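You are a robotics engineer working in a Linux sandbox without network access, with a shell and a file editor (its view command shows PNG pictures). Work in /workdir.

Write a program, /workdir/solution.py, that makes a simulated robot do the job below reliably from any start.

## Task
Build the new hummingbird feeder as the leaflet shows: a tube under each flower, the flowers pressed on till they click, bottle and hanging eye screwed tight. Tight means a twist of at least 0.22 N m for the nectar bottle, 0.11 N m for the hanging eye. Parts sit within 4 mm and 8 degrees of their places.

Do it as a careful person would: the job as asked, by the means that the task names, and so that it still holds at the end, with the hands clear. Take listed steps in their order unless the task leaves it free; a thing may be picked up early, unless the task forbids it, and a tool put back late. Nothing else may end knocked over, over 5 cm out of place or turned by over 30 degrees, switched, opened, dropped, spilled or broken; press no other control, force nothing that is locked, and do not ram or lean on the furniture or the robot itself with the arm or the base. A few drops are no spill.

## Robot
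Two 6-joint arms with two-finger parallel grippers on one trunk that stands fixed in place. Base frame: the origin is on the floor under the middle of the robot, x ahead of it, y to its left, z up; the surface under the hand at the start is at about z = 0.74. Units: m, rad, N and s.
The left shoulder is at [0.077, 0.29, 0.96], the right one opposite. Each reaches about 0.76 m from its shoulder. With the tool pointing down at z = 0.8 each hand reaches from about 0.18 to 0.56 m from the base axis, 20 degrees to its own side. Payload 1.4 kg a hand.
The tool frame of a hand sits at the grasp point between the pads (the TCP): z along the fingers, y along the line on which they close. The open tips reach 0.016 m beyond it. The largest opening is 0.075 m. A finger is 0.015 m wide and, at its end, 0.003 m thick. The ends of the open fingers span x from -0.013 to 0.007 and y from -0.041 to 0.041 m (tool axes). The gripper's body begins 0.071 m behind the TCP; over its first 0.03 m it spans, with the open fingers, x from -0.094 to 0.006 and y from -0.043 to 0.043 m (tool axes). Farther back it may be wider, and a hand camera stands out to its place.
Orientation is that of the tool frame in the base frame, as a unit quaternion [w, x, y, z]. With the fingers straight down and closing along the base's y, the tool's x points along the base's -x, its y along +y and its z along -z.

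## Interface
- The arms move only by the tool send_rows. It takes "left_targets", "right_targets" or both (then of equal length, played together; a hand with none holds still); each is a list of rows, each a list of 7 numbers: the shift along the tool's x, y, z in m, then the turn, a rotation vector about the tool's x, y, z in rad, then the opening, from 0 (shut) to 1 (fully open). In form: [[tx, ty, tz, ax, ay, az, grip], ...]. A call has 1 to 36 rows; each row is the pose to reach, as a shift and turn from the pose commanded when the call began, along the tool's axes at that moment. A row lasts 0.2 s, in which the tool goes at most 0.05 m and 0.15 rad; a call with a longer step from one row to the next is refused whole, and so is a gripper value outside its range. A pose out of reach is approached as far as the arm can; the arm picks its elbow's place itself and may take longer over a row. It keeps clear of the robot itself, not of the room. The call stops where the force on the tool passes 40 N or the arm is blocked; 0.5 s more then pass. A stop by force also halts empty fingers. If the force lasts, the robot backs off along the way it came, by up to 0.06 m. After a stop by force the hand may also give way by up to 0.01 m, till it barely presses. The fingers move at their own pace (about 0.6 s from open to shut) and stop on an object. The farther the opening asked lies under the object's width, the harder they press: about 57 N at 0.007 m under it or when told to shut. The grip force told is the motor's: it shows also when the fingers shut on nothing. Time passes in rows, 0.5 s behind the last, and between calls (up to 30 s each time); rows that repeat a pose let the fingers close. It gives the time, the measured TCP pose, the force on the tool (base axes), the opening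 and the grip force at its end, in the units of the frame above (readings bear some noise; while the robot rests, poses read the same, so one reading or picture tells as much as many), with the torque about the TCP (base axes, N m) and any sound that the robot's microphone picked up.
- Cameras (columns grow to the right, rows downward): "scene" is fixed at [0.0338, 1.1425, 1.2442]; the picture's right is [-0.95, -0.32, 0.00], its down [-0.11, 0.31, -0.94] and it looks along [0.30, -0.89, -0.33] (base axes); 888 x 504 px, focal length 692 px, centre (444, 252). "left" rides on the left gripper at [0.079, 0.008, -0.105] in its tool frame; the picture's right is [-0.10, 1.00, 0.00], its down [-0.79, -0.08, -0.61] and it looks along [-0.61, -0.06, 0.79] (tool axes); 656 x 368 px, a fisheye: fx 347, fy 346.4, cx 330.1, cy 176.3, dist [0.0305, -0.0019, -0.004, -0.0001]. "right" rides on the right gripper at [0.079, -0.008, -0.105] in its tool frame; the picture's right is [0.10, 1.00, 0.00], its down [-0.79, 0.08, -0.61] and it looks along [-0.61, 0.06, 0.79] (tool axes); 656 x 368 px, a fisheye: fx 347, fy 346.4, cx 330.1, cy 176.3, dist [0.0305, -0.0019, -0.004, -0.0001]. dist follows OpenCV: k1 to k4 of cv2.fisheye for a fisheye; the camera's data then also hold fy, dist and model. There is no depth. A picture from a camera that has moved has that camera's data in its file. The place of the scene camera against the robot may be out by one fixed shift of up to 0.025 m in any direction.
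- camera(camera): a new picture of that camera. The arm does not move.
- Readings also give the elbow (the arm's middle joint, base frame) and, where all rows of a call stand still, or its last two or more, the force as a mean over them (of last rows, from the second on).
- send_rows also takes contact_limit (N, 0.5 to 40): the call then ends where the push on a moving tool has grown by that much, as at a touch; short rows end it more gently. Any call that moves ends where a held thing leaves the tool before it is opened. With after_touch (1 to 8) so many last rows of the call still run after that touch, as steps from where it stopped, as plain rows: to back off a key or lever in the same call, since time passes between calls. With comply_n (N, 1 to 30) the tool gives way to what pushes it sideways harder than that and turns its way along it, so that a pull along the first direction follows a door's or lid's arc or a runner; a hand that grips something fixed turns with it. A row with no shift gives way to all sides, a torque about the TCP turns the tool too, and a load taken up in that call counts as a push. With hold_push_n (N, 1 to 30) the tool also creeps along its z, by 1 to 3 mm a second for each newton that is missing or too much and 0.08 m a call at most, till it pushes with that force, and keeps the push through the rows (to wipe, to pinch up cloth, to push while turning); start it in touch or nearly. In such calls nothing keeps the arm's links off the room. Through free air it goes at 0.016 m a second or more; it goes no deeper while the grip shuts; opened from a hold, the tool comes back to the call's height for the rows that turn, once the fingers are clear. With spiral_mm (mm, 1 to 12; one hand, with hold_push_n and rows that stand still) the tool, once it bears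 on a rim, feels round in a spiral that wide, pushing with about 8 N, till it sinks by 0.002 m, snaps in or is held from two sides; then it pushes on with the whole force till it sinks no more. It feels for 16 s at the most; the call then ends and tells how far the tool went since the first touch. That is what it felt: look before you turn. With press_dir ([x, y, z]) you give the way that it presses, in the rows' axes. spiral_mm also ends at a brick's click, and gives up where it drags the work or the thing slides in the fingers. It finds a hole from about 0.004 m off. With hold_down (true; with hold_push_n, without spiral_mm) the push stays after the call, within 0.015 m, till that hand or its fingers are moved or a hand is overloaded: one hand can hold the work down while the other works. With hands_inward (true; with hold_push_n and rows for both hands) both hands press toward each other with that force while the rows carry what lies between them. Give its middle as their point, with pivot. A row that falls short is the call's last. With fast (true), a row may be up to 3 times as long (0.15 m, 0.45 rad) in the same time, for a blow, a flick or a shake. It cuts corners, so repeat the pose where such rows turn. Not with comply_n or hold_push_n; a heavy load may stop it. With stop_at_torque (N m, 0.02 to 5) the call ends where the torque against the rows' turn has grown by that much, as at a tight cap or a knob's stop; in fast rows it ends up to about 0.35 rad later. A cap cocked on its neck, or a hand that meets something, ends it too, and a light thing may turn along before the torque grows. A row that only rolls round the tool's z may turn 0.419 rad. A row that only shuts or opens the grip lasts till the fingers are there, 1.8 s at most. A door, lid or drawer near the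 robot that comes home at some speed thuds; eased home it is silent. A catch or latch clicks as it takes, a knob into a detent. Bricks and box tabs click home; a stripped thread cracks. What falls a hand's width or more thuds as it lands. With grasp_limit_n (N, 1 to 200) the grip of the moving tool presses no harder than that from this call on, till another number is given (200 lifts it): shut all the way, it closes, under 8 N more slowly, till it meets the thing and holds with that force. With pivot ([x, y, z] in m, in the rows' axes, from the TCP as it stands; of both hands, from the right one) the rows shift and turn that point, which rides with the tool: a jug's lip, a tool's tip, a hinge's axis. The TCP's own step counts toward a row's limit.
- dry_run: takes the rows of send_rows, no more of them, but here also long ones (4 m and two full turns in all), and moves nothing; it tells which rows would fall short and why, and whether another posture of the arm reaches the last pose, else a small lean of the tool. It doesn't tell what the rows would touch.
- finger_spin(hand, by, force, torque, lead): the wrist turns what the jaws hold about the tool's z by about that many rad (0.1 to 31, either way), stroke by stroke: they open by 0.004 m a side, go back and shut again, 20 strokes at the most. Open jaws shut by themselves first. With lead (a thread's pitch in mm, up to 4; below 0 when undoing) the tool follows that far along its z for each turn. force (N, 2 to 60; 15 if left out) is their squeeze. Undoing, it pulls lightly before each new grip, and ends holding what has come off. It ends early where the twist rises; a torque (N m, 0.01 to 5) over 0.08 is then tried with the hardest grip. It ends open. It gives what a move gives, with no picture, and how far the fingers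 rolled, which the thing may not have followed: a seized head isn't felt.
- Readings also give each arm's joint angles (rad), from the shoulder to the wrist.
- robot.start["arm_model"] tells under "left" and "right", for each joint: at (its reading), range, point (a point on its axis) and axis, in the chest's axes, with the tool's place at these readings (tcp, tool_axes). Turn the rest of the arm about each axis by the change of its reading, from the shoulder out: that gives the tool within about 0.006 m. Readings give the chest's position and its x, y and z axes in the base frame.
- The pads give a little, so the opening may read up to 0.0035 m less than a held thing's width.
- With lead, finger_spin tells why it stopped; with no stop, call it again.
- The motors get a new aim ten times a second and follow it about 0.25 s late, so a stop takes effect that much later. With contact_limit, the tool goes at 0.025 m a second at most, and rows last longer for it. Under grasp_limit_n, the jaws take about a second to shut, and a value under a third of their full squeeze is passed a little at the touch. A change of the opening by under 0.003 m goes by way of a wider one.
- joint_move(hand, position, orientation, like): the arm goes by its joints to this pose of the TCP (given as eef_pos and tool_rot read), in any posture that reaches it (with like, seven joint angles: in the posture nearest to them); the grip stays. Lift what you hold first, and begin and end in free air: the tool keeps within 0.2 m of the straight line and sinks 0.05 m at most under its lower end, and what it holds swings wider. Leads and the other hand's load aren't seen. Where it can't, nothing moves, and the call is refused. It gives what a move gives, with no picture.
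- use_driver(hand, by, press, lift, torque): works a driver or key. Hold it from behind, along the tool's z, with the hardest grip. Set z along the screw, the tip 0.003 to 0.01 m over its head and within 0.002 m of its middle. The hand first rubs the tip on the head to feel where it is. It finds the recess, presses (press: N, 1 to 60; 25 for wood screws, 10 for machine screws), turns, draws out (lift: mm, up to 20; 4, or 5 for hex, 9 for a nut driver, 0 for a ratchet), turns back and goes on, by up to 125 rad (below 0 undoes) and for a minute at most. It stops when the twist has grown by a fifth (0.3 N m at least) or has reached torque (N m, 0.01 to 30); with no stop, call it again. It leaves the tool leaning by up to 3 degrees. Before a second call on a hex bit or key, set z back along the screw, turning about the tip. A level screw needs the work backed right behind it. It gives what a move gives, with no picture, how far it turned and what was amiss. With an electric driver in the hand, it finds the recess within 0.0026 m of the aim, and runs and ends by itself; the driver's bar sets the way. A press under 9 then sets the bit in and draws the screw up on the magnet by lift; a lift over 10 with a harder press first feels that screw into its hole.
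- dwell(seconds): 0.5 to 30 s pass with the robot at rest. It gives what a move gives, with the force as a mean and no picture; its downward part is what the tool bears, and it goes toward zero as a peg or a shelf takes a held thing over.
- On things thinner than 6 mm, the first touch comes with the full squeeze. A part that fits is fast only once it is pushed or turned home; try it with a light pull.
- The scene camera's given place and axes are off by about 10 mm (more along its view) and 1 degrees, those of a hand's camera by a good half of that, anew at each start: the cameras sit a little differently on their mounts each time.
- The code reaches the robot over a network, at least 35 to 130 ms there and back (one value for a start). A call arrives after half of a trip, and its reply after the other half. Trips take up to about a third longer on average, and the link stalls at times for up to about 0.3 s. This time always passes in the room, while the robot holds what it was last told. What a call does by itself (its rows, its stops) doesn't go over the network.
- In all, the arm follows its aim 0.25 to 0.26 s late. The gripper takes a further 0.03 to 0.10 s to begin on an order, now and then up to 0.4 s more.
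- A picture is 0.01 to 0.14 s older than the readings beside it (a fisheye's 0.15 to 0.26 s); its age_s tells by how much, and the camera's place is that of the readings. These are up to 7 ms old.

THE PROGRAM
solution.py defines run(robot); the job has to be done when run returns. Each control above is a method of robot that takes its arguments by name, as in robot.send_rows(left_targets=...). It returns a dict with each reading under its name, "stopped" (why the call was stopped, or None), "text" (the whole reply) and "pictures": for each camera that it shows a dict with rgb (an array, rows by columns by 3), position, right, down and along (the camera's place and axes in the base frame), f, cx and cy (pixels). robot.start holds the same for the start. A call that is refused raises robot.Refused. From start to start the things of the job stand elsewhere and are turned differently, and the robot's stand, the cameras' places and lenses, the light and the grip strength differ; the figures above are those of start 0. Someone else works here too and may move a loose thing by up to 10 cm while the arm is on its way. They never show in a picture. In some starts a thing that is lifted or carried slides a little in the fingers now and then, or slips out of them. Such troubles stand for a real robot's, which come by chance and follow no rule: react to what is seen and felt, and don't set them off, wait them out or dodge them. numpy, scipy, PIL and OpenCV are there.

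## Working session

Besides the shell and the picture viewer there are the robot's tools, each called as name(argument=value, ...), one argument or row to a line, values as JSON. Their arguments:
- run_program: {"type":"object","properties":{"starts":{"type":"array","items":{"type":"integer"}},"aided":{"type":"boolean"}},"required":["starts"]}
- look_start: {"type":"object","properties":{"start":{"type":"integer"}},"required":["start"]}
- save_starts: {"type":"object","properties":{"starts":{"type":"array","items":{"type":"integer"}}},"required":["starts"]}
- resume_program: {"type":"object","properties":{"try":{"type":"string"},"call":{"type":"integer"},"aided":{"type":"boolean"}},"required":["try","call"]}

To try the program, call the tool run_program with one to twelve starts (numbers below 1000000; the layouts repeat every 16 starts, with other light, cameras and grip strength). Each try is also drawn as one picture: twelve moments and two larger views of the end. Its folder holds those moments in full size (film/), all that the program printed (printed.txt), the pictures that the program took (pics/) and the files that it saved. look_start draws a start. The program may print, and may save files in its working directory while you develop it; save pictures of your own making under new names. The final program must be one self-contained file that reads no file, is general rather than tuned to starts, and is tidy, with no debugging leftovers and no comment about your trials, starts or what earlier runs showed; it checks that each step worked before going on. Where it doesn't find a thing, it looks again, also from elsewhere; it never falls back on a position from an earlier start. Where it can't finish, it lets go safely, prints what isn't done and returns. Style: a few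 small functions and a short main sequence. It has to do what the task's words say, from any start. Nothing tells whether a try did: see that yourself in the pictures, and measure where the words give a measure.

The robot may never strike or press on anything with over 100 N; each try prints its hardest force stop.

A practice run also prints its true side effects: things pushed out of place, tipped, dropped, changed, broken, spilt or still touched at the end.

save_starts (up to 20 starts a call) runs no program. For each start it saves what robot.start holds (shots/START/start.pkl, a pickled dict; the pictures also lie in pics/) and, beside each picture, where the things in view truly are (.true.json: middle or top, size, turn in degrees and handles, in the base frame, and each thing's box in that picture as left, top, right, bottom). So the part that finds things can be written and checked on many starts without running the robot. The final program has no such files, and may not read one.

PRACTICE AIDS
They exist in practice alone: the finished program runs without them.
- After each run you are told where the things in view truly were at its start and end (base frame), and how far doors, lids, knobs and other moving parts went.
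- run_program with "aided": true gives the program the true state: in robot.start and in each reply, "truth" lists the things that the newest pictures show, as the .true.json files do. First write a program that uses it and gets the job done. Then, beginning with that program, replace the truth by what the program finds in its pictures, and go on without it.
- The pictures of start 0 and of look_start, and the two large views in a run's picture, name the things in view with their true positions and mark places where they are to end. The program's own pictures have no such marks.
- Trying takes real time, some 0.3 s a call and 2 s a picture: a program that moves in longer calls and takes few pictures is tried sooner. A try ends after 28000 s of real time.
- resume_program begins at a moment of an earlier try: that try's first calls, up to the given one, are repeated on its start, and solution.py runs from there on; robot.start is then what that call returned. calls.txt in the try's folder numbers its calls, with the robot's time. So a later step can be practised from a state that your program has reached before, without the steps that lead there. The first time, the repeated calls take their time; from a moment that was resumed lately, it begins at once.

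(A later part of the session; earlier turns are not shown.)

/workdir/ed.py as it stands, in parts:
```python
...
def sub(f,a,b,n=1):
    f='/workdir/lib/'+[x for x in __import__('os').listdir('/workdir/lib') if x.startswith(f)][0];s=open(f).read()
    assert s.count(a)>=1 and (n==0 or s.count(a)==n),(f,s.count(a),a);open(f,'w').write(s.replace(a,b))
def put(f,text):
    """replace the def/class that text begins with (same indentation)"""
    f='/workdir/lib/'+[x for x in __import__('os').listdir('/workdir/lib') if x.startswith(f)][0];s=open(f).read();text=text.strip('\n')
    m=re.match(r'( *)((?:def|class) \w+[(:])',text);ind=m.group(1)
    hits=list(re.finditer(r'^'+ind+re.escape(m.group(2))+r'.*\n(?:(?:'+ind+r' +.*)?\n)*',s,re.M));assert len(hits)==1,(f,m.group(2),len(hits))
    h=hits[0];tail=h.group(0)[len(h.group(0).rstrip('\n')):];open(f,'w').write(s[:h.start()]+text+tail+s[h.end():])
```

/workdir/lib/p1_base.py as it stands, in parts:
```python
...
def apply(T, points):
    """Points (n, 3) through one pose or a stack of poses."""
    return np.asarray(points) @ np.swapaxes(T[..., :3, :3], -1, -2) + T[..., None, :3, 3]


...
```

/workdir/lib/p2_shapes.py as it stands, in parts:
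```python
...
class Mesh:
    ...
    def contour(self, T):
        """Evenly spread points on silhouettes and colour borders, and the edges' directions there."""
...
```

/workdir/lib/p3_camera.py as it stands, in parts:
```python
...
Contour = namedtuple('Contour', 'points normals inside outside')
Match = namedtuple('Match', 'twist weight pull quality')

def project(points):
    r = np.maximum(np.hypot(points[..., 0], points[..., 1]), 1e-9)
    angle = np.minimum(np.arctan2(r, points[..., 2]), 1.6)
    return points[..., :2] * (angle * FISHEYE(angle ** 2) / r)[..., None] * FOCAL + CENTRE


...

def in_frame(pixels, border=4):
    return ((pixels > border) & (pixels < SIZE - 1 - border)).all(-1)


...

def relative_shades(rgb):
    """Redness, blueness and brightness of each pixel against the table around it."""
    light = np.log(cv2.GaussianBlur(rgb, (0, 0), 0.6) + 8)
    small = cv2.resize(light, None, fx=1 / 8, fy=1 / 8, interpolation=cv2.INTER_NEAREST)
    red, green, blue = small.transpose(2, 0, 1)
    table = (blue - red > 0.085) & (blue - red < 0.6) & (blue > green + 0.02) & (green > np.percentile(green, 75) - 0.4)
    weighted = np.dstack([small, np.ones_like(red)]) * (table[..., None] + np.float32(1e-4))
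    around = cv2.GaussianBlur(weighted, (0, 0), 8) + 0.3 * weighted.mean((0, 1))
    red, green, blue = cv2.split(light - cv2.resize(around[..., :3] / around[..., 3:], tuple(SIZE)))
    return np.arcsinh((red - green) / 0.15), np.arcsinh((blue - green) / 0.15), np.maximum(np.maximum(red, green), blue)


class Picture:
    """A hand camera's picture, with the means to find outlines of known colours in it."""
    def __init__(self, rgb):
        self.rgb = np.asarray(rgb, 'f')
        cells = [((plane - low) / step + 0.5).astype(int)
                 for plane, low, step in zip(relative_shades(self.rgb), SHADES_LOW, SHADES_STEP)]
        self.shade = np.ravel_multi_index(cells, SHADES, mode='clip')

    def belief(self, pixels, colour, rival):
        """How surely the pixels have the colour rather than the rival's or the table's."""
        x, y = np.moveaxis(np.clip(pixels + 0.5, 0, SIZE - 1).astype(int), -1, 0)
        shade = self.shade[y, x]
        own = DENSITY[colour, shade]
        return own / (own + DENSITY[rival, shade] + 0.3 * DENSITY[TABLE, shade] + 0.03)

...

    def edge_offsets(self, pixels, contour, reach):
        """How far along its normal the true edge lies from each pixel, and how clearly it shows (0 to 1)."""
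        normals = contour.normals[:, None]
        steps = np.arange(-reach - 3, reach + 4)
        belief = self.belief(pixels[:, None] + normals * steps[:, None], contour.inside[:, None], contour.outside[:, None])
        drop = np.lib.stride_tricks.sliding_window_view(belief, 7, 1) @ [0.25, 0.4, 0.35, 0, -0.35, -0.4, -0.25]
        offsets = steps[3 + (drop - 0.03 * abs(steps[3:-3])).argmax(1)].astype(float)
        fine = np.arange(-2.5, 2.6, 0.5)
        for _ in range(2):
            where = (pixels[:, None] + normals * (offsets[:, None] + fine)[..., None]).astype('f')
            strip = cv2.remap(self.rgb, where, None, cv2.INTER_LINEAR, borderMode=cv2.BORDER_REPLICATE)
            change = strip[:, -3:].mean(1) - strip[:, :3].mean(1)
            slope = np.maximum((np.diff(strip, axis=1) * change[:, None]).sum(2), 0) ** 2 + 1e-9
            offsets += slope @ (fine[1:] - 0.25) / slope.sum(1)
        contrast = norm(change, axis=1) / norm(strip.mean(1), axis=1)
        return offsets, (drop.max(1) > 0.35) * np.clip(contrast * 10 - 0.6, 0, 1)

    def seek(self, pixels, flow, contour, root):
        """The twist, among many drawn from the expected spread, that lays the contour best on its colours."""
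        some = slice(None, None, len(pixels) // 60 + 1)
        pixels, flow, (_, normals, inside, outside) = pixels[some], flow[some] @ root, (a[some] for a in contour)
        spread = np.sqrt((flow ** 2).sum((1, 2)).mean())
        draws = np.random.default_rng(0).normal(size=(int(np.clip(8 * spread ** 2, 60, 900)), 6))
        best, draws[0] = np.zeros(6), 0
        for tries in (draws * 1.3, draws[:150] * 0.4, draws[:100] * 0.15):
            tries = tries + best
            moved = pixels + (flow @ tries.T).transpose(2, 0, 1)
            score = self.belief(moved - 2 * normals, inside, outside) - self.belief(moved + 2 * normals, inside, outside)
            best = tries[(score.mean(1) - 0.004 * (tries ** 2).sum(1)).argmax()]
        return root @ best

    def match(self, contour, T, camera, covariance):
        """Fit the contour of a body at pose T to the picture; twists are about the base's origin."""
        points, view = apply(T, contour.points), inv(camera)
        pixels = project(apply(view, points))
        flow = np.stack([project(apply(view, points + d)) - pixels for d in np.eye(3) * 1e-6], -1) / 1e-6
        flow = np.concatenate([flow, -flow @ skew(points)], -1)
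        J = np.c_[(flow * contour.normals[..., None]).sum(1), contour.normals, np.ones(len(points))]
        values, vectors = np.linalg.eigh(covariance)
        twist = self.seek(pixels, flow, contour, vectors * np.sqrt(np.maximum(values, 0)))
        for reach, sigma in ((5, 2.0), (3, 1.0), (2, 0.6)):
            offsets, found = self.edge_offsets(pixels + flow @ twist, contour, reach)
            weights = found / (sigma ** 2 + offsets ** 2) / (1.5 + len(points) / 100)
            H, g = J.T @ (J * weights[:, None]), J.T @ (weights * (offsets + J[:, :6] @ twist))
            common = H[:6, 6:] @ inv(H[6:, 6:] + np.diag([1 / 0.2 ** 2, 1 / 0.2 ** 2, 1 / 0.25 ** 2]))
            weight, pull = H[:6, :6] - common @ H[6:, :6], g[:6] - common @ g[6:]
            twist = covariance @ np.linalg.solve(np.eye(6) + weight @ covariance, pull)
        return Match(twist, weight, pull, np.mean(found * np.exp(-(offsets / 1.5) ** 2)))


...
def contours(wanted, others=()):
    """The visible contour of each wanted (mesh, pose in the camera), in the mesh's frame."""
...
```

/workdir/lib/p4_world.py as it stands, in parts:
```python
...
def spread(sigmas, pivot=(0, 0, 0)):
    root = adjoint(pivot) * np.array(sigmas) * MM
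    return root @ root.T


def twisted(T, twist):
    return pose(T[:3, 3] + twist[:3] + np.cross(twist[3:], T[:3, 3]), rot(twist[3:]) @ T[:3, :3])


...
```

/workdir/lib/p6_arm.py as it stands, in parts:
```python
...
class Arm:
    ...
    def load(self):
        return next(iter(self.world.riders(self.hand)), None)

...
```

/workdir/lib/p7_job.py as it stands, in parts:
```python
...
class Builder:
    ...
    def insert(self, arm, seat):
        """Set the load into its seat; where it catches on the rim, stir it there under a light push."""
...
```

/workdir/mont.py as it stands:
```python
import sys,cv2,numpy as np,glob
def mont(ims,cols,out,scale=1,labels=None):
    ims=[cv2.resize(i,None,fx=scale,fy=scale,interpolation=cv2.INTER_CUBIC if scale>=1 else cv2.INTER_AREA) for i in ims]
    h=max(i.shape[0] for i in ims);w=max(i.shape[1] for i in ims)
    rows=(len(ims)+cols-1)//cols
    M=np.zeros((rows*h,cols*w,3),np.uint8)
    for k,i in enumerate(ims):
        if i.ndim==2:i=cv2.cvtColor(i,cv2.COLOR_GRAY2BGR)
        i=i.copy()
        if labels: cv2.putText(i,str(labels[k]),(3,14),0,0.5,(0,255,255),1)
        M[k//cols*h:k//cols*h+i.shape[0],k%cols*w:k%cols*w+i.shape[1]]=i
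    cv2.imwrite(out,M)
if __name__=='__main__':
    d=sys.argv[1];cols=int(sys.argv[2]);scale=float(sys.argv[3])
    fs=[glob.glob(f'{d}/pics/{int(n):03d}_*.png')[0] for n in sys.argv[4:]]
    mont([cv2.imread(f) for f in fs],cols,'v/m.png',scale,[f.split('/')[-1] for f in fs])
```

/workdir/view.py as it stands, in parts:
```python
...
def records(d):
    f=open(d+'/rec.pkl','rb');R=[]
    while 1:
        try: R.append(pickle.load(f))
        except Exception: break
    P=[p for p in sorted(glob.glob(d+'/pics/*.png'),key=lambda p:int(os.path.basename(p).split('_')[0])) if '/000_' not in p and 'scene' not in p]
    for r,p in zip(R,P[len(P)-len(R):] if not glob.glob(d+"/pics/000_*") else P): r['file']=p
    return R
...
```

```bash
cd /workdir; cat lib/dbg.py dev_full.py load.py ed.py; nproc; free -g
```

```text
def overlay(world,hand,rgb,sc=1.5):
    im=cv2.resize(np.asarray(rgb,np.uint8)[:,:,::-1],None,fx=sc,fy=sc,interpolation=cv2.INTER_CUBIC)
    B=world.in_view(hand);S=world.scene(hand,B)
    for b,(m,T),c in zip(B,S,contours(S)):
        uv=project(apply(T,c.points))
        for u in uv: cv2.circle(im,tuple((((u+.5)*sc-.5)*4).round().astype(int)),3,(0,255,0) if b.seen else (255,0,255),-1,cv2.LINE_AA,2)
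        if len(uv) and b.kind in KINDS: cv2.putText(im,b.kind[:2]+'%d'%(getattr(b,'q',0)*100),tuple((uv.max(0)*sc).astype(int)),0,0.4,(0,0,0),1,cv2.LINE_AA)
    return im
_follow=World.follow
def follow(self,picture,hand,body,contour):
    m=_follow(self,picture,hand,body,contour);body.q=m.quality;return m
World.follow=follow
def describe(b):
    T=b.pose();return '%s(%.0f %.0f %.0f l%.0f h%.0f c%d)'%(b.kind,*b.middle()*1000,np.degrees(lean(T)),np.degrees(heading(T)),b.credit)
class G: t=0;calls=0;log=None;n=0;rec=None;world=None;last=None
def fmt(a):
    if isinstance(a,(float,np.floating)): return '%.1f'%(a*1000)
    if isinstance(a,np.ndarray): return '['+' '.join('%.1f'%(x*1000) for x in a.ravel())+']'
    return str(a)
def note(*a):
    if G.log is None: G.log=open('log.txt','w')
    print('%d t%.0f'%(G.calls,G.t),*map(fmt,a),file=G.log,flush=True)
class Spy:
    def __init__(s,robot): s.r=robot;s.start=robot.start;s.Refused=robot.Refused;s.known=set(robot.start)|{'stopped','text','pictures','truth'}
    def __getattr__(s,name):
        def call(**k):
            G.calls+=1;o=getattr(s.r,name)(**k);G.t=o.get('t',G.t)
            if 't' in o: G.last=o
            if 'truth' in o: G.truth=o['truth']
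            x={a:b for a,b in o.items() if a not in s.known and 'mean' not in a and 'allow' not in a and a!='taken'}
            if x or o.get('stopped'): note('  reply',name,o.get('stopped') or '',x)
            return o
        return call
if 'Builder' in globals():
    _look=Arm.look
    def look(self,*a,**k):
        rgb=_look(self,*a,**k);h=self.hand
        if G.rec is None: G.rec=open('rec.pkl','wb')
        pickle.dump(dict(call=G.calls,side=self.side,q=h.q,err=h.error.copy(),hand=h.T,w=h.width,cam=h.camera.pose(),truth=getattr(G,'truth',None),B=[(b.kind,b.pose(),b.seen,id(b)) for b in self.world.in_view(h)],Q=[getattr(b,'q',0) for b in self.world.in_view(h)]),G.rec);G.rec.flush()
        return rgb
    Arm.look=look
    _send=Arm.send
    def send(self,*a,**k):
        o=_send(self,*a,**k);s=self.side
        with open('moves.pkl','ab') as f: pickle.dump((G.calls,s,self.command,self.hand.q,np.r_[o[s+'_wrist_force'],o[s+'_ft_torque']],self.sag.copy(),sys._getframe(1).f_code.co_name,np.array(a[0])),f)
        return o
    Arm.send=send
    _pick=Builder.pick
    def pick(self,plan):
        body=plan.body;note('PICK',describe(body),plan.side,'tilt %.0f w%.0f o%.0f cost %.1f'%(np.degrees(plan.grasp.tilt),plan.grasp.width*1000,plan.opening*1000,plan.cost))
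        arm=_pick(self,plan)
        note('  held w',arm.hand.width,body.T[:3,3],'q%.2f'%body.q);return arm
    Builder.pick=pick
def checkpoint(b,kind): save(b,kind)
def guarded(f):
    def run(robot):
        try: f(Spy(robot))
        except Exception:
            import traceback;note('CRASH',traceback.format_exc())
        note('cpu %.0f'%time.process_time())
    return run
def save(b,name):
    r=b.robot
    for o in (b,*b.arms.values()): o.robot=None
    import types;m=sys.modules.setdefault('dev',types.ModuleType('dev'))
    for c in (Builder,Arm,World,Hand,Body,Mesh): c.__module__='dev';setattr(m,c.__name__,c)
    M={x:x.mesh for x in b.world.members if isinstance(x,Body)}
    for x in M: x.mesh=None
    pickle.dump(b,open(f'state_{G.calls:04d}_{name}.pkl','wb'))
    for x in M: x.mesh=M[x]
    for o in (b,*b.arms.values()): o.robot=r
def restore(f,robot=None):
    import types;m=sys.modules.setdefault('dev',types.ModuleType('dev'))
    for c in (Builder,Arm,World,Hand,Body,Mesh): setattr(m,c.__name__,c)
    f=sorted(glob.glob('/workdir/runs/'+f))[-1];b=pickle.load(open(f,'rb'));G.calls=int(os.path.basename(f)[6:10])
    for x in b.world.members:
        if isinstance(x,Body): x.mesh=MESH.get(x.kind);x.fast=getattr(x,'fast',bool(x.parent));x.quality=0
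    for o in (b,*b.arms.values()): o.robot=robot;o.heard='';o.last_place=getattr(o,'last_place',WORKPLACE)
    return b
import sys;sys.path.insert(0,'/workdir')
from load import *
load(globals());exec(open('/workdir/lib/dbg.py').read())
@guarded
def run(robot):
    b=Builder(robot);b.survey();note('SURVEY',{k:len(b.world.things(k)) for k in KINDS if b.world.lacks(k)},*[describe(x) for x in b.world.things() if x.credit<2 or lean(x.pose())>.2 or x.kind=='basin']);save(b,'survey')
    build(b,PLACES);save(b,'end')
import os;os.environ['OPENBLAS_NUM_THREADS']='1'
import glob,pickle,json,time,sys
from mont import mont
def source(upto=9):
    out=[]
    for f in sorted(glob.glob('/workdir/lib/p*.py')):
        if int(os.path.basename(f)[1])<=upto: out.append((f,open(f).read().replace('#PALETTE\n',open('/workdir/lib/palette.txt').read().replace('\n',' ')+'\n')))
    return out
def load(g,upto=9):
    for f,s in source(upto): exec(compile(s,f,'exec'),g)
    g['np'].set_printoptions(precision=2,suppress=True,linewidth=200)
import re
def sub(f,a,b,n=1):
    f='/workdir/lib/'+[x for x in __import__('os').listdir('/workdir/lib') if x.startswith(f)][0];s=open(f).read()
    assert s.count(a)>=1 and (n==0 or s.count(a)==n),(f,s.count(a),a);open(f,'w').write(s.replace(a,b))
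def put(f,text):
    """replace the def/class that text begins with (same indentation)"""
    f='/workdir/lib/'+[x for x in __import__('os').listdir('/workdir/lib') if x.startswith(f)][0];s=open(f).read();text=text.strip('\n')
    m=re.match(r'( *)((?:def|class) \w+[(:])',text);ind=m.group(1)
    hits=list(re.finditer(r'^'+ind+re.escape(m.group(2))+r'.*\n(?:(?:'+ind+r' +.*)?\n)*',s,re.M));assert len(hits)==1,(f,m.group(2),len(hits))
    h=hits[0];tail=h.group(0)[len(h.group(0).rstrip('\n')):];open(f,'w').write(s[:h.start()]+text+tail+s[h.end():])
2
               total        used        free      shared  buff/cache   available
Mem:               3           0           3           0           0           3
Swap:              0           0           0
```

```bash
cd /workdir; cat view.py mv.py; ls runs | tail -20; grep -h "left the tool\|leaves\|slip" runs/018*/log.txt | cut -c1-150 | head -20; cat lib/palette.txt | head -30
```

```text
# view.py run cols scale [x0 y0 x1 y1] -- calls   (a-b ranges allowed; prefix r = raw)
from load import *
load(globals(),4);exec(open('lib/dbg.py').read())
def records(d):
    f=open(d+'/rec.pkl','rb');R=[]
    while 1:
        try: R.append(pickle.load(f))
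        except Exception: break
    P=[p for p in sorted(glob.glob(d+'/pics/*.png'),key=lambda p:int(os.path.basename(p).split('_')[0])) if '/000_' not in p and 'scene' not in p]
    for r,p in zip(R,P[len(P)-len(R):] if not glob.glob(d+"/pics/000_*") else P): r['file']=p
    return R
def draw(r,sc,box,raw=False):
    im=cv2.resize(cv2.imread(r['file']),None,fx=sc,fy=sc,interpolation=cv2.INTER_CUBIC);S=[(MESH[k],inv(r['cam'])@T) for k,T,_,_ in r['B']]
    for b,q,(m,T),c in zip(r['B'],r['Q'],S,contours(S)) if not raw else ():
        uv=project(apply(T,c.points))
        for u in uv: cv2.circle(im,tuple((((u+.5)*sc-.5)*4).round().astype(int)),2,(0,255,0) if b[2] else (255,0,255),-1,cv2.LINE_AA,2)
        if len(uv) and b[0] in KINDS: cv2.putText(im,b[0][:2]+'%d'%(q*100),tuple((uv[uv[:,0].argmax()]*sc).astype(int)),0,0.4,(0,0,0),1,cv2.LINE_AA)
    x0,y0,x1,y1=(int(v*sc) for v in box);return im[y0:y1,x0:x1]
if __name__=='__main__':
    a=sys.argv;k=a.index('--');d=sorted(glob.glob(f'runs/{a[1]}*'))[0];R=records(d);box=list(map(int,a[4:k])) or (0,0,656,330);ims=[];lab=[]
    for x in a[k+1:]:
        raw=x[0]=='r';x=x.lstrip('r')
        sel=[r for r in R if int(x.split('-')[0])<=r['call']<=int(x.split('-')[1])] if '-' in x else [min(R,key=lambda r:abs(r['call']-int(x)))]
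        ims+=[draw(r,float(a[3]),box,raw) for r in sel];lab+=['%d%s'%(r['call'],r['side'][0]) for r in sel]
    mont(ims,int(a[2]),'v/m.png',1,lab)
# mv.py cols scale [box] -- 45:87 45:r346 ...   (run prefix via RUN env, default 018)
from view import *
a=sys.argv;k=a.index('--');box=list(map(int,a[3:k])) or (0,0,656,330);ims=[];lab=[];C={}
for x in a[k+1:]:
    s,x=x.split(':');raw=x[0]=='r';x=x.lstrip('r')
    d=sorted(glob.glob('runs/%s_start%s'%(os.environ.get('RUN','018'),s)))[0]
    if d not in C: C[d]=records(d)
    R=C[d]
    sel=[r for r in R if int(x.split('-')[0])<=r['call']<=int(x.split('-')[1])] if '-' in x else [min(R,key=lambda r:abs(r['call']-int(x)))]
    ims+=[draw(r,float(a[2]),box,raw) for r in sel];lab+=['%s:%d%s'%(s,r['call'],r['side'][0]) for r in sel]
mont(ims,int(a[1]),'v/m.png',1,lab)
014_start21
015_start21
016_start21
017_start21
018_start32
018_start33
018_start34
018_start35
018_start36
018_start38
018_start39
018_start40
018_start41
018_start42
018_start43
018_start45
019_start33
019_start40
020_start33
020_start45
681 t1101   reply send_rows stopped in row 12 (right hand): the held thing left the tool; the commanded pose is now the measured one {'heard': 'thud',
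682 t1102 MISHAP stopped in row 12 (right hand): the held thing left the tool; the commanded pose is now the measured one
2146 t3648   reply send_rows stopped in row 10 (right hand): the held thing left the tool; the commanded pose is now the measured one {'stopped in row
2147 t3649 MISHAP stopped in row 10 (right hand): the held thing left the tool; the commanded pose is now the measured one
1345 t2127   reply send_rows stopped in row 13 (right hand): the held thing left the tool; the commanded pose is now the measured one {'stopped in row
1346 t2128 MISHAP stopped in row 13 (right hand): the held thing left the tool; the commanded pose is now the measured one
    (TABLE, (0.08, -0.06, -0.14), (0.18, -0.11, 0.15, -0.01, -0.01, 0.17)),
    (WHITE, (0.7, -0.64, -0.04), (0.15, -0.12, 0.14, 0.04, 0.01, 0.19)),
    (WHITE, (0.8, -0.72, 0.42), (0.11, -0.06, 0.11, 0.04, -0.01, 0.15)),
    (RED, (2.59, -0.94, 0.32), (0.14, -0.11, 0.15, 0.03, -0.03, 0.1)),
    (YELLOW, (1.36, -2.6, 0.38), (0.17, -0.04, 0.22, -0.08, -0.09, 0.19)),
    (GREEN, (-1.13, -2.0, -0.15), (0.29, 0.05, 0.17, -0.08, 0.05, 0.17)),
    (BLACK, (0.71, -0.5, -0.74), (0.16, -0.12, 0.15, 0.07, -0.03, 0.2)),
    (BLUE, (-1.0, 1.1, -0.05), (0.35, -0.2, 0.16, 0.0, 0.0, 0.15)),
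    (NAVY, (-1.22, 1.31, -0.6), (0.35, -0.2, 0.16, 0.0, 0.0, 0.25)),
    (BRASS, (1.39, -2.18, 0.0), (0.16, -0.13, 0.18, 0.05, -0.06, 0.25)),
    (WOOD, (1.4, -1.66, 0.17), (0.16, -0.07, 0.18, 0.0, -0.06, 0.22)),
    (GREY, (0.79, -0.44, -0.49), (0.22, -0.16, 0.18, 0.08, -0.01, 0.2)),
    (GLASS, (0.66, -0.53, 0.39), (0.26, -0.07, 0.14, 0.03, -0.05, 0.11)),
    (STEEL, (0.95, -0.74, 0.23), (0.25, -0.04, 0.15, -0.07, -0.05, 0.26)),
    (SHADE, (2.29, -0.5, -0.38), (0.46, -0.23, 0.2, 0.05, 0.04, 0.21)),
    (RED, (2.5, -0.8, 0.0), (0.25, -0.15, 0.2, 0.0, 0.0, 0.2)),
    (SHADE, (0.6, -0.6, -0.6), (0.35, -0.2, 0.25, 0.0, 0.0, 0.25)),
```

```bash
cd /workdir; for d in runs/018*; do echo $d $(grep -c MISHAP $d/log.txt); grep "reply" $d/log.txt | sed 's/^[0-9]* t[0-9]* *reply//' | sed 's/[0-9.]\+/N/g' | cut -c1-130 >> /tmp/replies.txt; done; sort /tmp/replies.txt | uniq -c | sort -rn | head -30; rm /tmp/replies.txt; cat fake.py; df -h /workdir | tail -1
```

```text
runs/018_start32 12
runs/018_start33 14
runs/018_start34 23
runs/018_start35 30
runs/018_start36 24
runs/018_start38 62
runs/018_start39 50
runs/018_start40 13
runs/018_start41 4
runs/018_start42 13
runs/018_start43 22
runs/018_start45 32
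   2641  send_rows  {'stops so far': 'N, the hardest at N N'}
     46  send_rows  {'left hand out of reach, approached as far as the arm can': "row N (row N: the arm would meet the robot's body; short
     36  send_rows  {'heard': 'snap'}
     36  joint_move  {'stops so far': 'N, the hardest at N N'}
     16  send_rows stopped in row N (left hand): the force on the tool passed its limit at N N (the readings are from after the stop); the
     12  send_rows stopped in row N (right hand): the torque grew by the amount asked; the commanded pose is now the measured one {'stoppe
      5  send_rows stopped in row N (right hand): the torque grew by the amount asked; the commanded pose is now the measured one {'stops 
      3  send_rows  {'heard': 'pop'}
      2  send_rows stopped in row N (right hand): the held thing left the tool; the commanded pose is now the measured one {'stopped in ro
      2  send_rows  {'right hand out of reach, approached as far as the arm can': 'row N (row N: joint N at its end (N is at the shoulder)
      2  send_rows  {'heard': 'thud', 'stops so far': 'N, the hardest at N N'}
      1  send_rows stopped in row N (right hand): the held thing left the tool; the commanded pose is now the measured one {'heard': 'thud
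      1  send_rows stopped in row N (right hand): the force on the tool passed its limit at N N (the readings are from after the stop); th
      1  send_rows stopped in row N (left hand): the torque grew by the amount asked; the commanded pose is now the measured one {'stopped
      1  send_rows  {'heard': 'thud, thud, thud'}
      1  send_rows  {'heard': 'thud, thud'}
      1  send_rows  {'heard': 'thud'}
      1  send_rows  {'heard': 'pop', 'stops so far': 'N, the hardest at N N'}
# offline logic test: ideal robot, everything seen where it is thought to be.  fake.py STATE kinds...
from load import *
load(globals());exec(open('lib/dbg.py').read())
os.makedirs('/tmp/fk',exist_ok=True);os.chdir('/tmp/fk');G.log=sys.stdout
def checkpoint(*a): pass
_note=note
def note(*a):
    if not a[0].startswith('  ') or os.environ.get('V'): _note(*a)
def send(self,C,**o):
    G.calls+=1;G.t=time.process_time();assert np.isfinite(C).all()
    n=sys._getframe(1);name=n.f_code.co_name;h=self.hand;q=h.q;w=self.opening;r={'stopped':None,self.side+'_ft_torque':[0,0,0]}
    if name=='follow':
        P=n.f_locals['path'];q=P[-1]
        if slack(P).min()<0: _note('limit',sys._getframe(2).f_code.co_name,sys._getframe(3).f_code.co_name)
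        if n.f_locals['twist']: r[self.side+'_ft_torque'][2]=1
        if o:
            b=self.load;b.turned=getattr(b,'turned',0)+abs(P[-1,5]-P[0,5]);r['stopped']=b.turned>19 and 'torque'
    if name=='flick': q=q+n.f_locals['wanted']
    if w==0: w=G.w
    self.command=q;h.moved(q,w);self.heard+='snap';return r
def look(self,search=()):
    for b in self.world.things(): b.seen=True;b.q=b.quality=1
_g=Builder.grasp
def grasp(self,arm,plan): G.w=plan.grasp.width;_g(self,arm,plan)
Arm.send,Arm.look,Builder.grasp=send,look,grasp
World.probe=World.discover=lambda *a:None
if __name__=='__main__':
    b=restore(sys.argv[1]);build(b,sys.argv[2:] or PLACES)
/dev/vda        252G  4.8G   77G   6% /
```

```bash
cd /workdir; for d in runs/018*; do grep -H -B6 "left the tool" $d/log.txt | grep "PICK\|MISHAP stopped" | cut -c1-150; done; grep -H "thud" runs/018*/log.txt | cut -c1-120; cat tab.py; python tab.py 018 tube perch 2>&1 | cut -c1-260 | head -60
```

```text
runs/018_start33/log.txt-670 t1083 PICK flower(433 -437 749 l1 h65 c2) right tilt 14 w30 o49 cost 0.7
runs/018_start33/log.txt:682 t1102 MISHAP stopped in row 12 (right hand): the held thing left the tool; the commanded pose is now the measured one
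runs/018_start39/log.txt-2103 t3570 PICK bottle(429 -367 769 l96 h-1 c2) right tilt -14 w56 o75 cost 2.3
runs/018_start39/log.txt-2135 t3632 PICK bottle(427 -356 769 l97 h-0 c2) right tilt -14 w56 o75 cost 2.4
runs/018_start39/log.txt:2147 t3649 MISHAP stopped in row 10 (right hand): the held thing left the tool; the commanded pose is now the measured one
runs/018_start42/log.txt-1344 t2117 PICK eye(326 -200 761 l0 h55 c2) right tilt 14 w5 o24 cost 0.1
runs/018_start42/log.txt:1346 t2128 MISHAP stopped in row 13 (right hand): the held thing left the tool; the commanded pose is now the measured one
runs/018_start33/log.txt:681 t1101   reply send_rows stopped in row 12 (right hand): the held thing left the tool; the c
runs/018_start35/log.txt:1694 t2615   reply send_rows  {'heard': 'thud, thud, thud'}
runs/018_start36/log.txt:589 t1416   reply send_rows  {'heard': 'thud', 'stops so far': '4, the hardest at 40 N'}
runs/018_start36/log.txt:889 t1814   reply send_rows  {'heard': 'thud', 'stops so far': '4, the hardest at 40 N'}
runs/018_start38/log.txt:481 t752   reply send_rows  {'heard': 'thud'}
runs/018_start45/log.txt:69 t141   reply send_rows  {'heard': 'thud, thud'}
import sys,glob,re,os
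for kind in sys.argv[2:]:
  print(kind)
  for d in sorted(glob.glob('runs/%s_start*'%sys.argv[1])):
    out=[];cur=None
    for a in open(d+'/log.txt'):
        m=re.search(r'PICK (\w+).* (\w)\w+ tilt (-?\d+) w(\d+).*cost (\S+)',a)
        if m:
            cur=None
            if m[1]==kind: cur=['%s%s%s/%s:'%(m[2],m[3],'W' if kind=='perch' and m[4]=='56' else '',m[5])];out.append(cur)
        elif cur:
            if re.search(r'down [1-9]',a): cur.append('d')
            if 'stirred' in a: cur.append('s')
            if 'MISHAP' in a: cur.append('!')
            if 'after' in a: cur.append('+')
    print(' ',d[-2:],' '.join(''.join(c) for c in out[:9]))
tube
  32 r0/0.5:d+ l0/0.6:ds+ r7/0.8:d+ l7/0.9:dsdsdssds! l7/0.9:dsds+ l28/1.2:! l28/1.2:! l28/1.2:! l28/1.2:!
  33 r7/0.8:d+ r14/0.9:d+ l7/0.9:d+ l21/1.4:dss+ r28/1.4:! r28/1.2:! r28/1.2:! r28/1.3:! r28/1.3:!
  34 r7/0.8:ds+ l7/0.9:d+ l14/1.1:ds+ l28/1.4:dssdss! l28/1.3:dssdsdsds! l28/1.3:dsdssdssds! l28/1.3:dssdsdssds! l28/1.3:dsdsdssdss! l28/1.3:dsdsdssds!
  35 l0/0.7:d+ l14/1.0:d+ l14/1.2:d+ l28/1.3:ddsdsds! l28/1.3:dssdssdssdss! l28/1.3:dsdsds! l28/1.2:! l28/1.3:dsdssdsds! l28/1.3:ds!
  36 
  38 l0/0.5:d+ l0/0.5:d+ l0/0.6:dsd+ l7/1.0:! l7/1.0:d+ l-7/1.1:! l14/1.1:d+
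  39 r0/0.5:! r0/0.5:d+ l28/1.1:! r0/0.6:! r0/0.6:! r0/0.6:! r0/0.6:! r0/0.6:! r0/0.6:!
  40 l0/0.5:ds+ l0/0.6:d+ l7/0.9:dsdssdssdss! l0/0.5:ds+ l0/0.9:ds+ l-14/1.5:dsdsdsds! r0/0.6:dsd+
  41 r0/0.5:ds+ l0/0.6:d+ l0/0.5:ds+ l14/1.2:ds+ l14/1.3:dsdsdsds! l14/1.2:dsdsdsdss+
  42 r0/0.5:d+ r7/0.8:d+ r35/1.4:dsdsdsds! r0/0.5:d+ r35/1.6:! r0/0.6:d+ l49/4.4:! l49/2.0:! l-28/4.0:!
  43 r0/0.5:d+ r0/0.9:d+ r-7/1.3:ds+ l-14/1.8:! l-14/1.8:!! l-14/1.8:! l-14/1.8:! l-14/1.8:! l-14/1.8:!
  45 
perch
  32 r7/0.1:dsdsd+ r7/0.1:d+ r7/0.1:d+ r7/0.2:d+ r14W/0.7:d+
  33 r7/0.1:dsds+ r7/0.1:d+ l7/0.2:d+ r7/0.3:dsdsdsds! r7/0.3:ds+ r21/0.3:dsdsdsds! r-28W/8.0: l21/0.3:! l7/0.2:dsdsdsds!
  34 r7/0.1:d+ r7/0.1:d+ r21/0.3:dsdsdsds! r7/0.3:dsd+ r21/0.3:dsdsdsds! r21/0.3:dsdsdsds! r21/0.3:dsdsdsds! r21/0.3:dsdsdsds! r21/0.3:dsdsdsds!
  35 r7/0.1:d+ r14/0.1:d+ r7/0.3:ds+ l28/0.5:! l7/0.1:d+ l42/1.1:! l14/0.2:dsdsdsds! l14/0.2:dsdsdsds! l14/0.2:dsdsdsds!
  36 r7/0.1:d+ r7/0.1:d+ r14/0.2:ds! r14/0.2:dsdsdsds! r14/0.2:dsdsdsds!+!+
  38 r7/0.1:dsd+ r21/0.2:dsdsd+ r7/0.2:ds+ l28/0.5:! l28/0.5:! l28/0.5:! l28/0.5:! l28/0.5:! l28/0.5:!
  39 r7/0.1:d+ r7/0.1:dsd+ r14/0.3:dsdsdsds! r14/0.3:dsdsdsds! r14/0.3:dsdsdsds! r14/0.3:d+ r21/0.3:dsdsdsds! r21/0.3:dsdsdsds+ r21W/7.7:
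  40 r7/0.1:dsd+ r7/0.1:d+ l0/0.3:d+ l21W/0.7:d+ r21W/1.0:dsd+
  41 r7/0.1:d+ r7/0.1:dsds+ r14/0.2:dsd+ l21/0.3:! l7/0.1:d+ r-21/1.0:dsdsdsds! r14/0.3:d+
  42 r7/0.1:dsds+ r7/0.1:d+ r14/0.2:! r14/0.2:d+ r7/0.3:d+ r21W/0.8:dsdsd+
  43 r7/0.1:d+ r7/0.1:dsd+ r7/0.2:dssdsdsds! r7/0.2:dsdsdsds! r7/0.2:! r7/0.2:dsdsdsds! r7/0.3:dsd+ r0/0.4:d+ r7W/3.7:
  45 r7/0.1:d+ r7/0.1:dsd+ r7W/0.8:dsd+
```

```bash
cd /workdir; cat > lay.py <<'E'
import json,glob,numpy as np
for s in range(16):
    T={}
    for f in glob.glob(f'shots/{s}/**/*.true.json',recursive=True):
        d=json.load(open(f))
        for t in (d if isinstance(d,list) else d.get('things',d.get('truth',[]))): T[t['name']+str(t['centre'])]=t
    out={}
    for t in T.values():
        n=t['name'];c=np.array(t['centre']);r=min(np.hypot(c[0]-.06,c[1]-y) for y in (.3,-.3))
        k=next((k for k in ('basin','cover','tube','flower','perch','ring','bottle','moat','eye','leaflet') if k in n.lower()),None)
        if k and 'rack' not in n: out.setdefault(k,[]).append((r,c,t.get('tilt',0)))
    print(s,' '.join('%s(%d,%d r%d%s)'%(k[:3],*(np.mean([x[1] for x in v],0)[:2]*100).round(),round(100*max(x[0] for x in v)),' T%d'%max(x[2] for x in v) if max(x[2] for x in v)>10 else '') for k,v in sorted(out.items())))
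E
python lay.py
```

```text
0 bas(44,-7 r44) cov(69,16 r65) flo(42,-39 r39) moa(66,35 r61) per(36,-36 r33) rin(46,37 r41) tub(31,23 r34)
1 bas(51,-1 r54) cov(62,32 r56) flo(47,-14 r47) moa(46,46 r43) per(32,-20 r32) rin(30,32 r24) tub(39,19 r41)
2 bas(51,-2 r53) cov(63,33 r57) flo(37,-32 r41) moa(46,41 r42) per(35,-35 r33) rin(31,14 r30) tub(41,8 r49)
3 bas(54,8 r53) cov(63,30 r57) flo(62,-10 r67) moa(52,54 r52) per(42,-21 r41) rin(35,37 r30) tub(46,31 r54)
4 bas(49,-13 r46) cov(57,11 r55) flo(73,-36 r71) moa(77,20 r71) per(42,-44 r42) rin(70,35 r64) tub(55,7 r68)
5 bas(39,-13 r37) cov(51,11 r48) flo(47,-21 r56) moa(70,16 r66) per(31,-39 r31) rin(34,35 r28) tub(34,13 r39)
6 bas(46,4 r48) cov(71,39 r66) flo(35,-4 r40) moa(42,45 r39) per(31,-26 r29) rin(24,39 r20) tub(33,25 r45)
7 bas(48,-6 r49) cov(50,17 r46) flo(31,-14 r32) moa(67,26 r61) per(36,-33 r32) rin(44,30 r38) tub(40,13 r65)
8 bas(36,4 r40) cov(42,27 r36) flo(20,-10 r31) moa(42,48 r40) per(28,-23 r27) rin(34,45 r32) tub(37,37 r50)
9 bas(44,3 r47) cov(60,40 r55) flo(26,-4 r34) moa(41,45 r38) per(29,-25 r29) rin(58,20 r53) tub(34,24 r41)
10 bas(48,-15 r45) cov(60,8 r58) flo(46,-27 r57) moa(77,16 r72) per(36,-40 r37) rin(69,36 r64) tub(50,4 r62)
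11 bas(43,-12 r41) cov(41,12 r39) flo(27,-17 r31) moa(57,34 r51) per(30,-44 r33) rin(37,33 r31) tub(23,-8 r33 T82)
12 bas(44,-8 r44) cov(51,14 r48) flo(24,-28 r25) moa(37,35 r32) per(31,-36 r29) rin(58,27 r52) tub(36,14 r38)
13 bas(40,-8 r41) cov(54,18 r49) flo(41,-13 r51) moa(37,40 r33) per(31,-37 r30) rin(26,38 r21) tub(40,26 r50)
14 bas(53,2 r54) cov(56,28 r51) flo(53,-39 r54) moa(52,48 r50) per(30,-25 r29) rin(30,12 r30) tub(41,20 r41)
15 bas(54,-2 r56) cov(53,26 r47) flo(35,0 r39) moa(67,47 r63) per(33,-24 r33) rin(58,42 r54) tub(40,27 r55)
```

```bash
cd /workdir; ls shots/11 shots/11/pics; python - <<'E'
import json,glob
for s in (11,4):
  T={}
  for f in glob.glob(f'shots/{s}/**/*.true.json',recursive=True):
    d=json.load(open(f))
    for t in (d if isinstance(d,list) else d.get('things',d.get('truth',[]))): T[t['name']]=t
  for n,t in sorted(T.items()): print(s,n,t.get('centre'),t.get('tilt'))
E
grep -h SURVEY runs/018*/log.txt | cut -c1-330
```

```text
shots/11:
pics
start.pkl

shots/11/pics:
000_left.json
000_left.png
000_left.true.json
000_right.json
000_right.png
000_right.true.json
000_scene.json
000_scene.png
000_scene.true.json
11 ant moat [0.566, 0.344, 0.753] 0
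11 feed tube [0.224, -0.293, 0.756] 0
11 feeder basin [0.429, -0.116, 0.773] 0
11 feeder cover [0.413, 0.125, 0.751] 0
11 feeder flower [0.292, -0.275, 0.75] 0
11 feeder perch [0.304, -0.529, 0.765] 0
11 seal ring [0.37, 0.327, 0.743] 0
4 ant moat [0.768, 0.203, 0.753] 0
4 feed tube [0.339, -0.134, 0.756] 0
4 feeder basin [0.493, -0.132, 0.773] 0
4 feeder cover [0.573, 0.111, 0.751] 0
4 feeder flower [0.755, -0.449, 0.75] 0
4 feeder perch [0.409, -0.534, 0.765] 0
4 seal ring [0.702, 0.351, 0.743] 0
20 t50 SURVEY {} basin(440 -65 773 l0 h42 c2)
20 t52 SURVEY {} basin(505 -5 773 l0 h-2 c2) rack(370 296 749 l0 h-180 c1)
20 t51 SURVEY {} basin(501 -17 773 l0 h3 c2) bottle(608 -94 767 l90 h84 c2)
20 t50 SURVEY {} basin(532 75 773 l0 h5 c2)
20 t52 SURVEY {} basin(487 -132 773 l0 h8 c2) perch(411 -533 765 l0 h85 c1)
20 t52 SURVEY {} basin(460 50 773 l0 h63 c2) eye(296 -32 763 l0 h-170 c1) bottle(605 -189 797 l44 h-1 c2) tube(251 230 756 l0 h1 c1)
20 t51 SURVEY {'tube': 4} basin(476 -63 773 l0 h-0 c2) tube(360 414 756 l0 h1 c1) tube(290 311 756 l0 h0 c1)
20 t54 SURVEY {'eye': 0} basin(348 36 773 l0 h9 c2)
20 t52 SURVEY {'eye': 0} basin(436 20 773 l0 h3 c2)
20 t52 SURVEY {} basin(476 -150 773 l0 h-1 c2) rack(365 -405 749 l0 h3 c1) tube(652 302 747 l79 h53 c1)
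20 t51 SURVEY {} basin(422 -115 773 l0 h60 c2) bottle(347 -216 766 l89 h-177 c2) tube(280 -58 746 l82 h-99 c2) eye(210 -578 762 l0 h61 c1)
20 t51 SURVEY {} basin(399 -76 773 l0 h1 c2) bottle(351 -360 806 l38 h-149 c2)
```

```bash
cd /workdir; cp -r lib lib018; cat > roc.py <<'E'
# collect contours at recorded poses (positives) and displaced ones (negatives)
from view import *
rng=np.random.default_rng(1);D=[]
for d in sorted(glob.glob('runs/018_start*')):
    R=records(d);n=0
    for i,r in enumerate(R):
        if i<12 or 'file' not in r: continue
        near=[k for k,b in enumerate(r['B']) if b[0] in KINDS and b[0] not in WOODEN and norm(b[1][:3,3]-r['hand'][:3,3])<(.13 if b[0] in('basin','cover','bottle') else .07)]
        if not near: continue
        hard=any(not r['B'][k][2] for k in near)
        if rng.random()>(.12 if hard else .08): continue
        view=inv(r['cam']);S=[(MESH[b[0]],view@b[1]) for b in r['B']];C=contours(S);items=[]
        for k in near:
            kind,T,seen,_=r['B'][k]
            if len(C[k].points)>=12: items.append((kind,1,T,C[k]._asdict(),seen))
            a=rng.uniform(0,7);T2=at(*np.array([np.cos(a),np.sin(a)])*rng.uniform(.025,.06))@T
            if all(b[0]!=kind or norm(b[1][:3,3]-T2[:3,3])>.02 for b in r['B']):
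                c,=contours([(MESH[kind],view@T2)],S[:k]+S[k+1:])
                if len(c.points)>=12: items.append((kind,0,T2,c._asdict(),0))
        D.append(dict(file=r['file'],tag='%s:%d'%(d[-2:],r['call']),cam=r['cam'],items=items))
print(len(D));pickle.dump(D,open('/tmp/roc.pkl','wb'))
E
time python roc.py
cat > roc2.py <<'E'
from load import *
load(globals(),4)
D=pickle.load(open('/tmp/roc.pkl','rb'));out=[]
for d in D:
    P=Picture(cv2.imread(d['file'])[:,:,::-1])
    for kind,pos,T,c,seen in d['items']:
        c=Contour(**c);mid=apply(T,[MESH[kind].middle])[0]
        m=P.match(c,T,d['cam'],spread((3,3,2,30,30,50),mid))
        px=project(apply(inv(d['cam'])@twisted(T,m.twist),c.points))-2*c.normals
        out.append((kind,pos,seen,m.quality,norm(m.twist[:3]+np.cross(m.twist[3:],mid)),len(c.points),P.belief(px,c.outside,c.inside).mean(),P.belief(px,c.inside,c.outside).mean(),d['tag'],getattr(m,'outline',m.quality)))
pickle.dump(out,open('/tmp/roc_%s.pkl'%sys.argv[1],'wb'))
for k in KINDS:
  for col in (3,9):
    p=np.array([o[col] for o in out if o[0]==k and o[1]]);n=np.array([o[col] for o in out if o[0]==k and not o[1]])
    if len(p): print('%7s'%k,len(p),'pos',np.percentile(p,[3,10,25,50]),'neg',np.percentile(n,[50,90,97,100]))
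E
time python roc2.py old | awk 'NR%2'
```

```text
374
  basin 192 pos [0.55 0.57 0.62 0.68] neg [0.05 0.1  0.15 0.27]
  cover 199 pos [0.53 0.63 0.7  0.74] neg [0.05 0.08 0.11 0.23]
 bottle 57 pos [0.52 0.71 0.79 0.84] neg [0.03 0.1  0.15 0.24]
   moat 7 pos [0.47 0.47 0.52 0.58] neg [0.04 0.05 0.06 0.06]
   ring 21 pos [0.07 0.08 0.09 0.7 ] neg [0.05 0.14 0.17 0.19]
  perch 120 pos [0.61 0.69 0.73 0.8 ] neg [0.   0.26 0.36 0.55]
 flower 113 pos [0.64 0.83 0.86 0.89] neg [0.   0.11 0.2  0.69]
    eye 13 pos [0.63 0.64 0.69 0.72] neg [0.   0.11 0.16 0.18]
   tube 133 pos [0.39 0.53 0.67 0.79] neg [0.14 0.37 0.48 0.78]
real	0m21.559s
user	0m18.573s
sys	0m2.761s

real	0m17.128s
user	0m14.245s
sys	0m1.776s
```

```bash
cd /workdir; sed -i 's/hard=any(not r\[.B.\]\[k\]\[2\] for k in near)/hard=any(not r["B"][k][2] and r["Q"][k]<.58 for k in near)/; s/(.12 if hard else .08)/(.7 if hard else .3 if any(r["B"][k][0] in ("moat","ring","eye") and norm(r["B"][k][1][:3,3]-r["hand"][:3,3])<.04 for k in near) else .05)/' roc.py; python roc.py; python roc2.py old | awk 'NR%2'
python - <<'E'
import sys;sys.path.insert(0,'/workdir')
from ed import *
sub('p3',"def relative_shades(rgb):","def relative_shades(light):")
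sub('p3',"    light = np.log(cv2.GaussianBlur(rgb, (0, 0), 0.6) + 8)\n","")
sub('p3',"""        cells = [((plane - low) / step + 0.5).astype(int)
                 for plane, low, step in zip(relative_shades(self.rgb), SHADES_LOW, SHADES_STEP)]""","""        self.light = np.log(cv2.GaussianBlur(self.rgb, (0, 0), 0.6) + 8)
        cells = [((plane - low) / step + 0.5).astype(int)
                 for plane, low, step in zip(relative_shades(self.light), SHADES_LOW, SHADES_STEP)]""")
sub('p3',"def in_frame(","""def sample(image, pixels):
    return cv2.remap(image, pixels.astype('f'), None, cv2.INTER_LINEAR, borderMode=cv2.BORDER_REPLICATE)


def fall(strips):
    \"\"\"How much each strip's values drop across each of its places but the three at either end.\"\"\"
    return np.lib.stride_tricks.sliding_window_view(strips, 7, 1) @ [0.25, 0.4, 0.35, 0, -0.35, -0.4, -0.25]


def in_frame(""")
put('p3','''
    def edge_offsets(self, pixels, contour, reach):
        """How far along its normal the true edge lies from each pixel, how sharp it is, and whether its colours are right."""
        normals, steps = contour.normals[:, None], np.arange(-reach - 3, reach + 4)
        where = pixels[:, None] + normals * steps[:, None]
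        drop = fall(self.belief(where, contour.inside[:, None], contour.outside[:, None]))
        best = (drop + 0.4 * np.tanh(4 * norm(fall(sample(self.light, where)), axis=2)) - 0.03 * abs(steps[3:-3])).argmax(1)
        offsets, fine = steps[3 + best].astype(float), np.arange(-2.5, 2.6, 0.5)
        for _ in range(2):
            strip = sample(self.rgb, pixels[:, None] + normals * (offsets[:, None] + fine)[..., None])
            change = strip[:, -3:].mean(1) - strip[:, :3].mean(1)
            slope = np.maximum((np.diff(strip, axis=1) * change[:, None]).sum(2), 0) ** 2 + 1e-9
            offsets += slope @ (fine[1:] - 0.25) / slope.sum(1)
        contrast = norm(change, axis=1) / norm(strip.mean(1), axis=1)
        return offsets, np.clip(contrast * 10 - 0.6, 0, 1), drop.max(1) > 0.35
''')
sub('p3',"""            score = self.belief(moved - 2 * normals, inside, outside) - self.belief(moved + 2 * normals, inside, outside)
""","""            within, beyond = moved - 2 * normals, moved + 2 * normals
            score = self.belief(within, inside, outside) - self.belief(beyond, inside, outside)
            score += 0.4 * np.tanh(4 * norm(sample(self.light, within) - sample(self.light, beyond), axis=2))
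""")
sub('p3',"""            offsets, found = self.edge_offsets(pixels + flow @ twist, contour, reach)
            weights = found / (sigma""","""            offsets, sharp, coloured = self.edge_offsets(pixels + flow @ twist, contour, reach)
            weights = sharp * (0.3 + 0.7 * coloured) / (sigma""")
sub('p3',"""        return Match(twist, weight, pull, np.mean(found * np.exp(-(offsets / 1.5) ** 2)))""","""        hits = sharp * np.exp(-(offsets / 1.5) ** 2)
        return Match(twist, weight, pull, np.mean(hits * coloured), np.mean(hits))""")
sub('p3',"'twist weight pull quality'","'twist weight pull quality outline'")
E
time python roc2.py new
```

```text
482
  basin 234 pos [0.5  0.55 0.6  0.67] neg [0.05 0.1  0.14 0.34]
  cover 241 pos [0.   0.   0.63 0.74] neg [0.04 0.09 0.14 0.25]
 bottle 54 pos [0.18 0.22 0.27 0.65] neg [0.04 0.15 0.22 0.32]
   moat 46 pos [0.42 0.45 0.56 0.62] neg [0.02 0.06 0.12 0.39]
   ring 79 pos [0.05 0.08 0.1  0.64] neg [0.04 0.18 0.3  0.43]
  perch 117 pos [0.   0.56 0.67 0.76] neg [0.   0.24 0.33 0.49]
 flower 124 pos [0.   0.08 0.83 0.88] neg [0.   0.13 0.23 0.6 ]
    eye 52 pos [0.44 0.62 0.66 0.72] neg [0.   0.13 0.18 0.23]
   tube 147 pos [0.   0.36 0.48 0.72] neg [0.09 0.42 0.56 0.92]
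  basin 234 pos [0.5  0.55 0.6  0.67] neg [0.05 0.11 0.16 0.31]
  basin 234 pos [0.55 0.59 0.67 0.75] neg [0.15 0.23 0.31 0.36]
  cover 241 pos [0.   0.   0.63 0.73] neg [0.05 0.1  0.13 0.24]
  cover 241 pos [0.46 0.56 0.66 0.76] neg [0.16 0.23 0.28 0.32]
 bottle 54 pos [0.21 0.23 0.29 0.65] neg [0.05 0.14 0.23 0.32]
 bottle 54 pos [0.51 0.69 0.74 0.79] neg [0.14 0.3  0.36 0.37]
   moat 46 pos [0.43 0.45 0.56 0.61] neg [0.03 0.06 0.13 0.41]
   moat 46 pos [0.65 0.69 0.77 0.84] neg [0.15 0.26 0.32 0.41]
   ring 79 pos [0.07 0.08 0.12 0.67] neg [0.04 0.18 0.3  0.42]
   ring 79 pos [0.1  0.12 0.21 0.77] neg [0.13 0.28 0.35 0.46]
  perch 117 pos [0.   0.56 0.68 0.76] neg [0.   0.23 0.35 0.5 ]
  perch 117 pos [0.2  0.71 0.76 0.8 ] neg [0.18 0.4  0.46 0.88]
 flower 124 pos [0.   0.08 0.83 0.88] neg [0.   0.13 0.23 0.6 ]
 flower 124 pos [0.2  0.24 0.84 0.89] neg [0.24 0.36 0.44 0.64]
    eye 52 pos [0.46 0.61 0.65 0.74] neg [0.02 0.15 0.2  0.23]
    eye 52 pos [0.62 0.67 0.72 0.78] neg [0.17 0.31 0.35 0.48]
   tube 147 pos [0.   0.36 0.5  0.71] neg [0.1  0.42 0.56 0.89]
   tube 147 pos [0.33 0.47 0.74 0.86] neg [0.24 0.51 0.65 0.89]
real	0m23.562s
user	0m21.542s
sys	0m2.015s
```

```bash
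cd /workdir; python - <<'E'
import pickle
O=pickle.load(open('/tmp/roc_new.pkl','rb'))
for k in ('cover','ring','bottle','tube','flower','perch'):
    print(k,' '.join('%s(%d/%d,n%d)'%(o[8],o[3]*100,o[9]*100,o[5]) for o in [o for o in O if o[0]==k and o[1] and o[3]<.4][::2][:14]))
E
```

```text
cover 36:61(10/18,n121) 38:497(0/60,n23) 38:521(0/61,n58) 38:547(0/60,n58) 38:641(0/52,n70) 38:653(0/59,n73) 38:666(0/59,n73) 38:673(0/63,n71) 38:692(0/51,n56) 38:696(0/47,n56) 38:701(0/45,n56) 38:713(0/46,n59) 38:721(0/45,n48) 38:739(0/56,n71)
ring 35:2607(4/10,n135) 35:2617(8/10,n95) 35:2621(8/17,n94) 35:2629(7/23,n94) 35:2641(8/10,n96) 35:2651(8/11,n97) 35:2695(8/18,n95) 35:2705(7/22,n94) 35:2715(8/11,n95) 35:2719(7/10,n95) 35:2725(16/20,n95) 35:2729(7/11,n95) 36:1357(38/39,n114) 45:346(33/73,n127)
bottle 39:1207(39/42,n152) 39:1269(29/61,n155) 39:1376(30/76,n141) 39:1448(23/74,n118) 39:1555(23/74,n120) 39:1622(22/74,n122) 39:1696(26/75,n123) 39:1798(26/75,n126) 39:1945(22/73,n117) 39:2084(25/72,n134) 39:2197(25/75,n118)
tube 34:1361(36/42,n38) 35:531(37/57,n15) 35:892(35/47,n14) 35:1061(37/52,n16) 35:1664(29/33,n22) 38:476(0/51,n24) 38:521(0/33,n22) 38:547(0/53,n12) 38:669(0/19,n44) 39:285(36/89,n41)
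flower 38:476(36/38,n78) 38:520(0/21,n86) 38:534(0/20,n89) 38:550(0/23,n91) 38:583(11/20,n80) 38:740(0/18,n84) 38:751(0/16,n87) 38:917(0/12,n86)
perch 35:2349(36/87,n132) 35:2582(0/14,n56) 35:2586(0/22,n87) 35:2597(2/16,n85)
```

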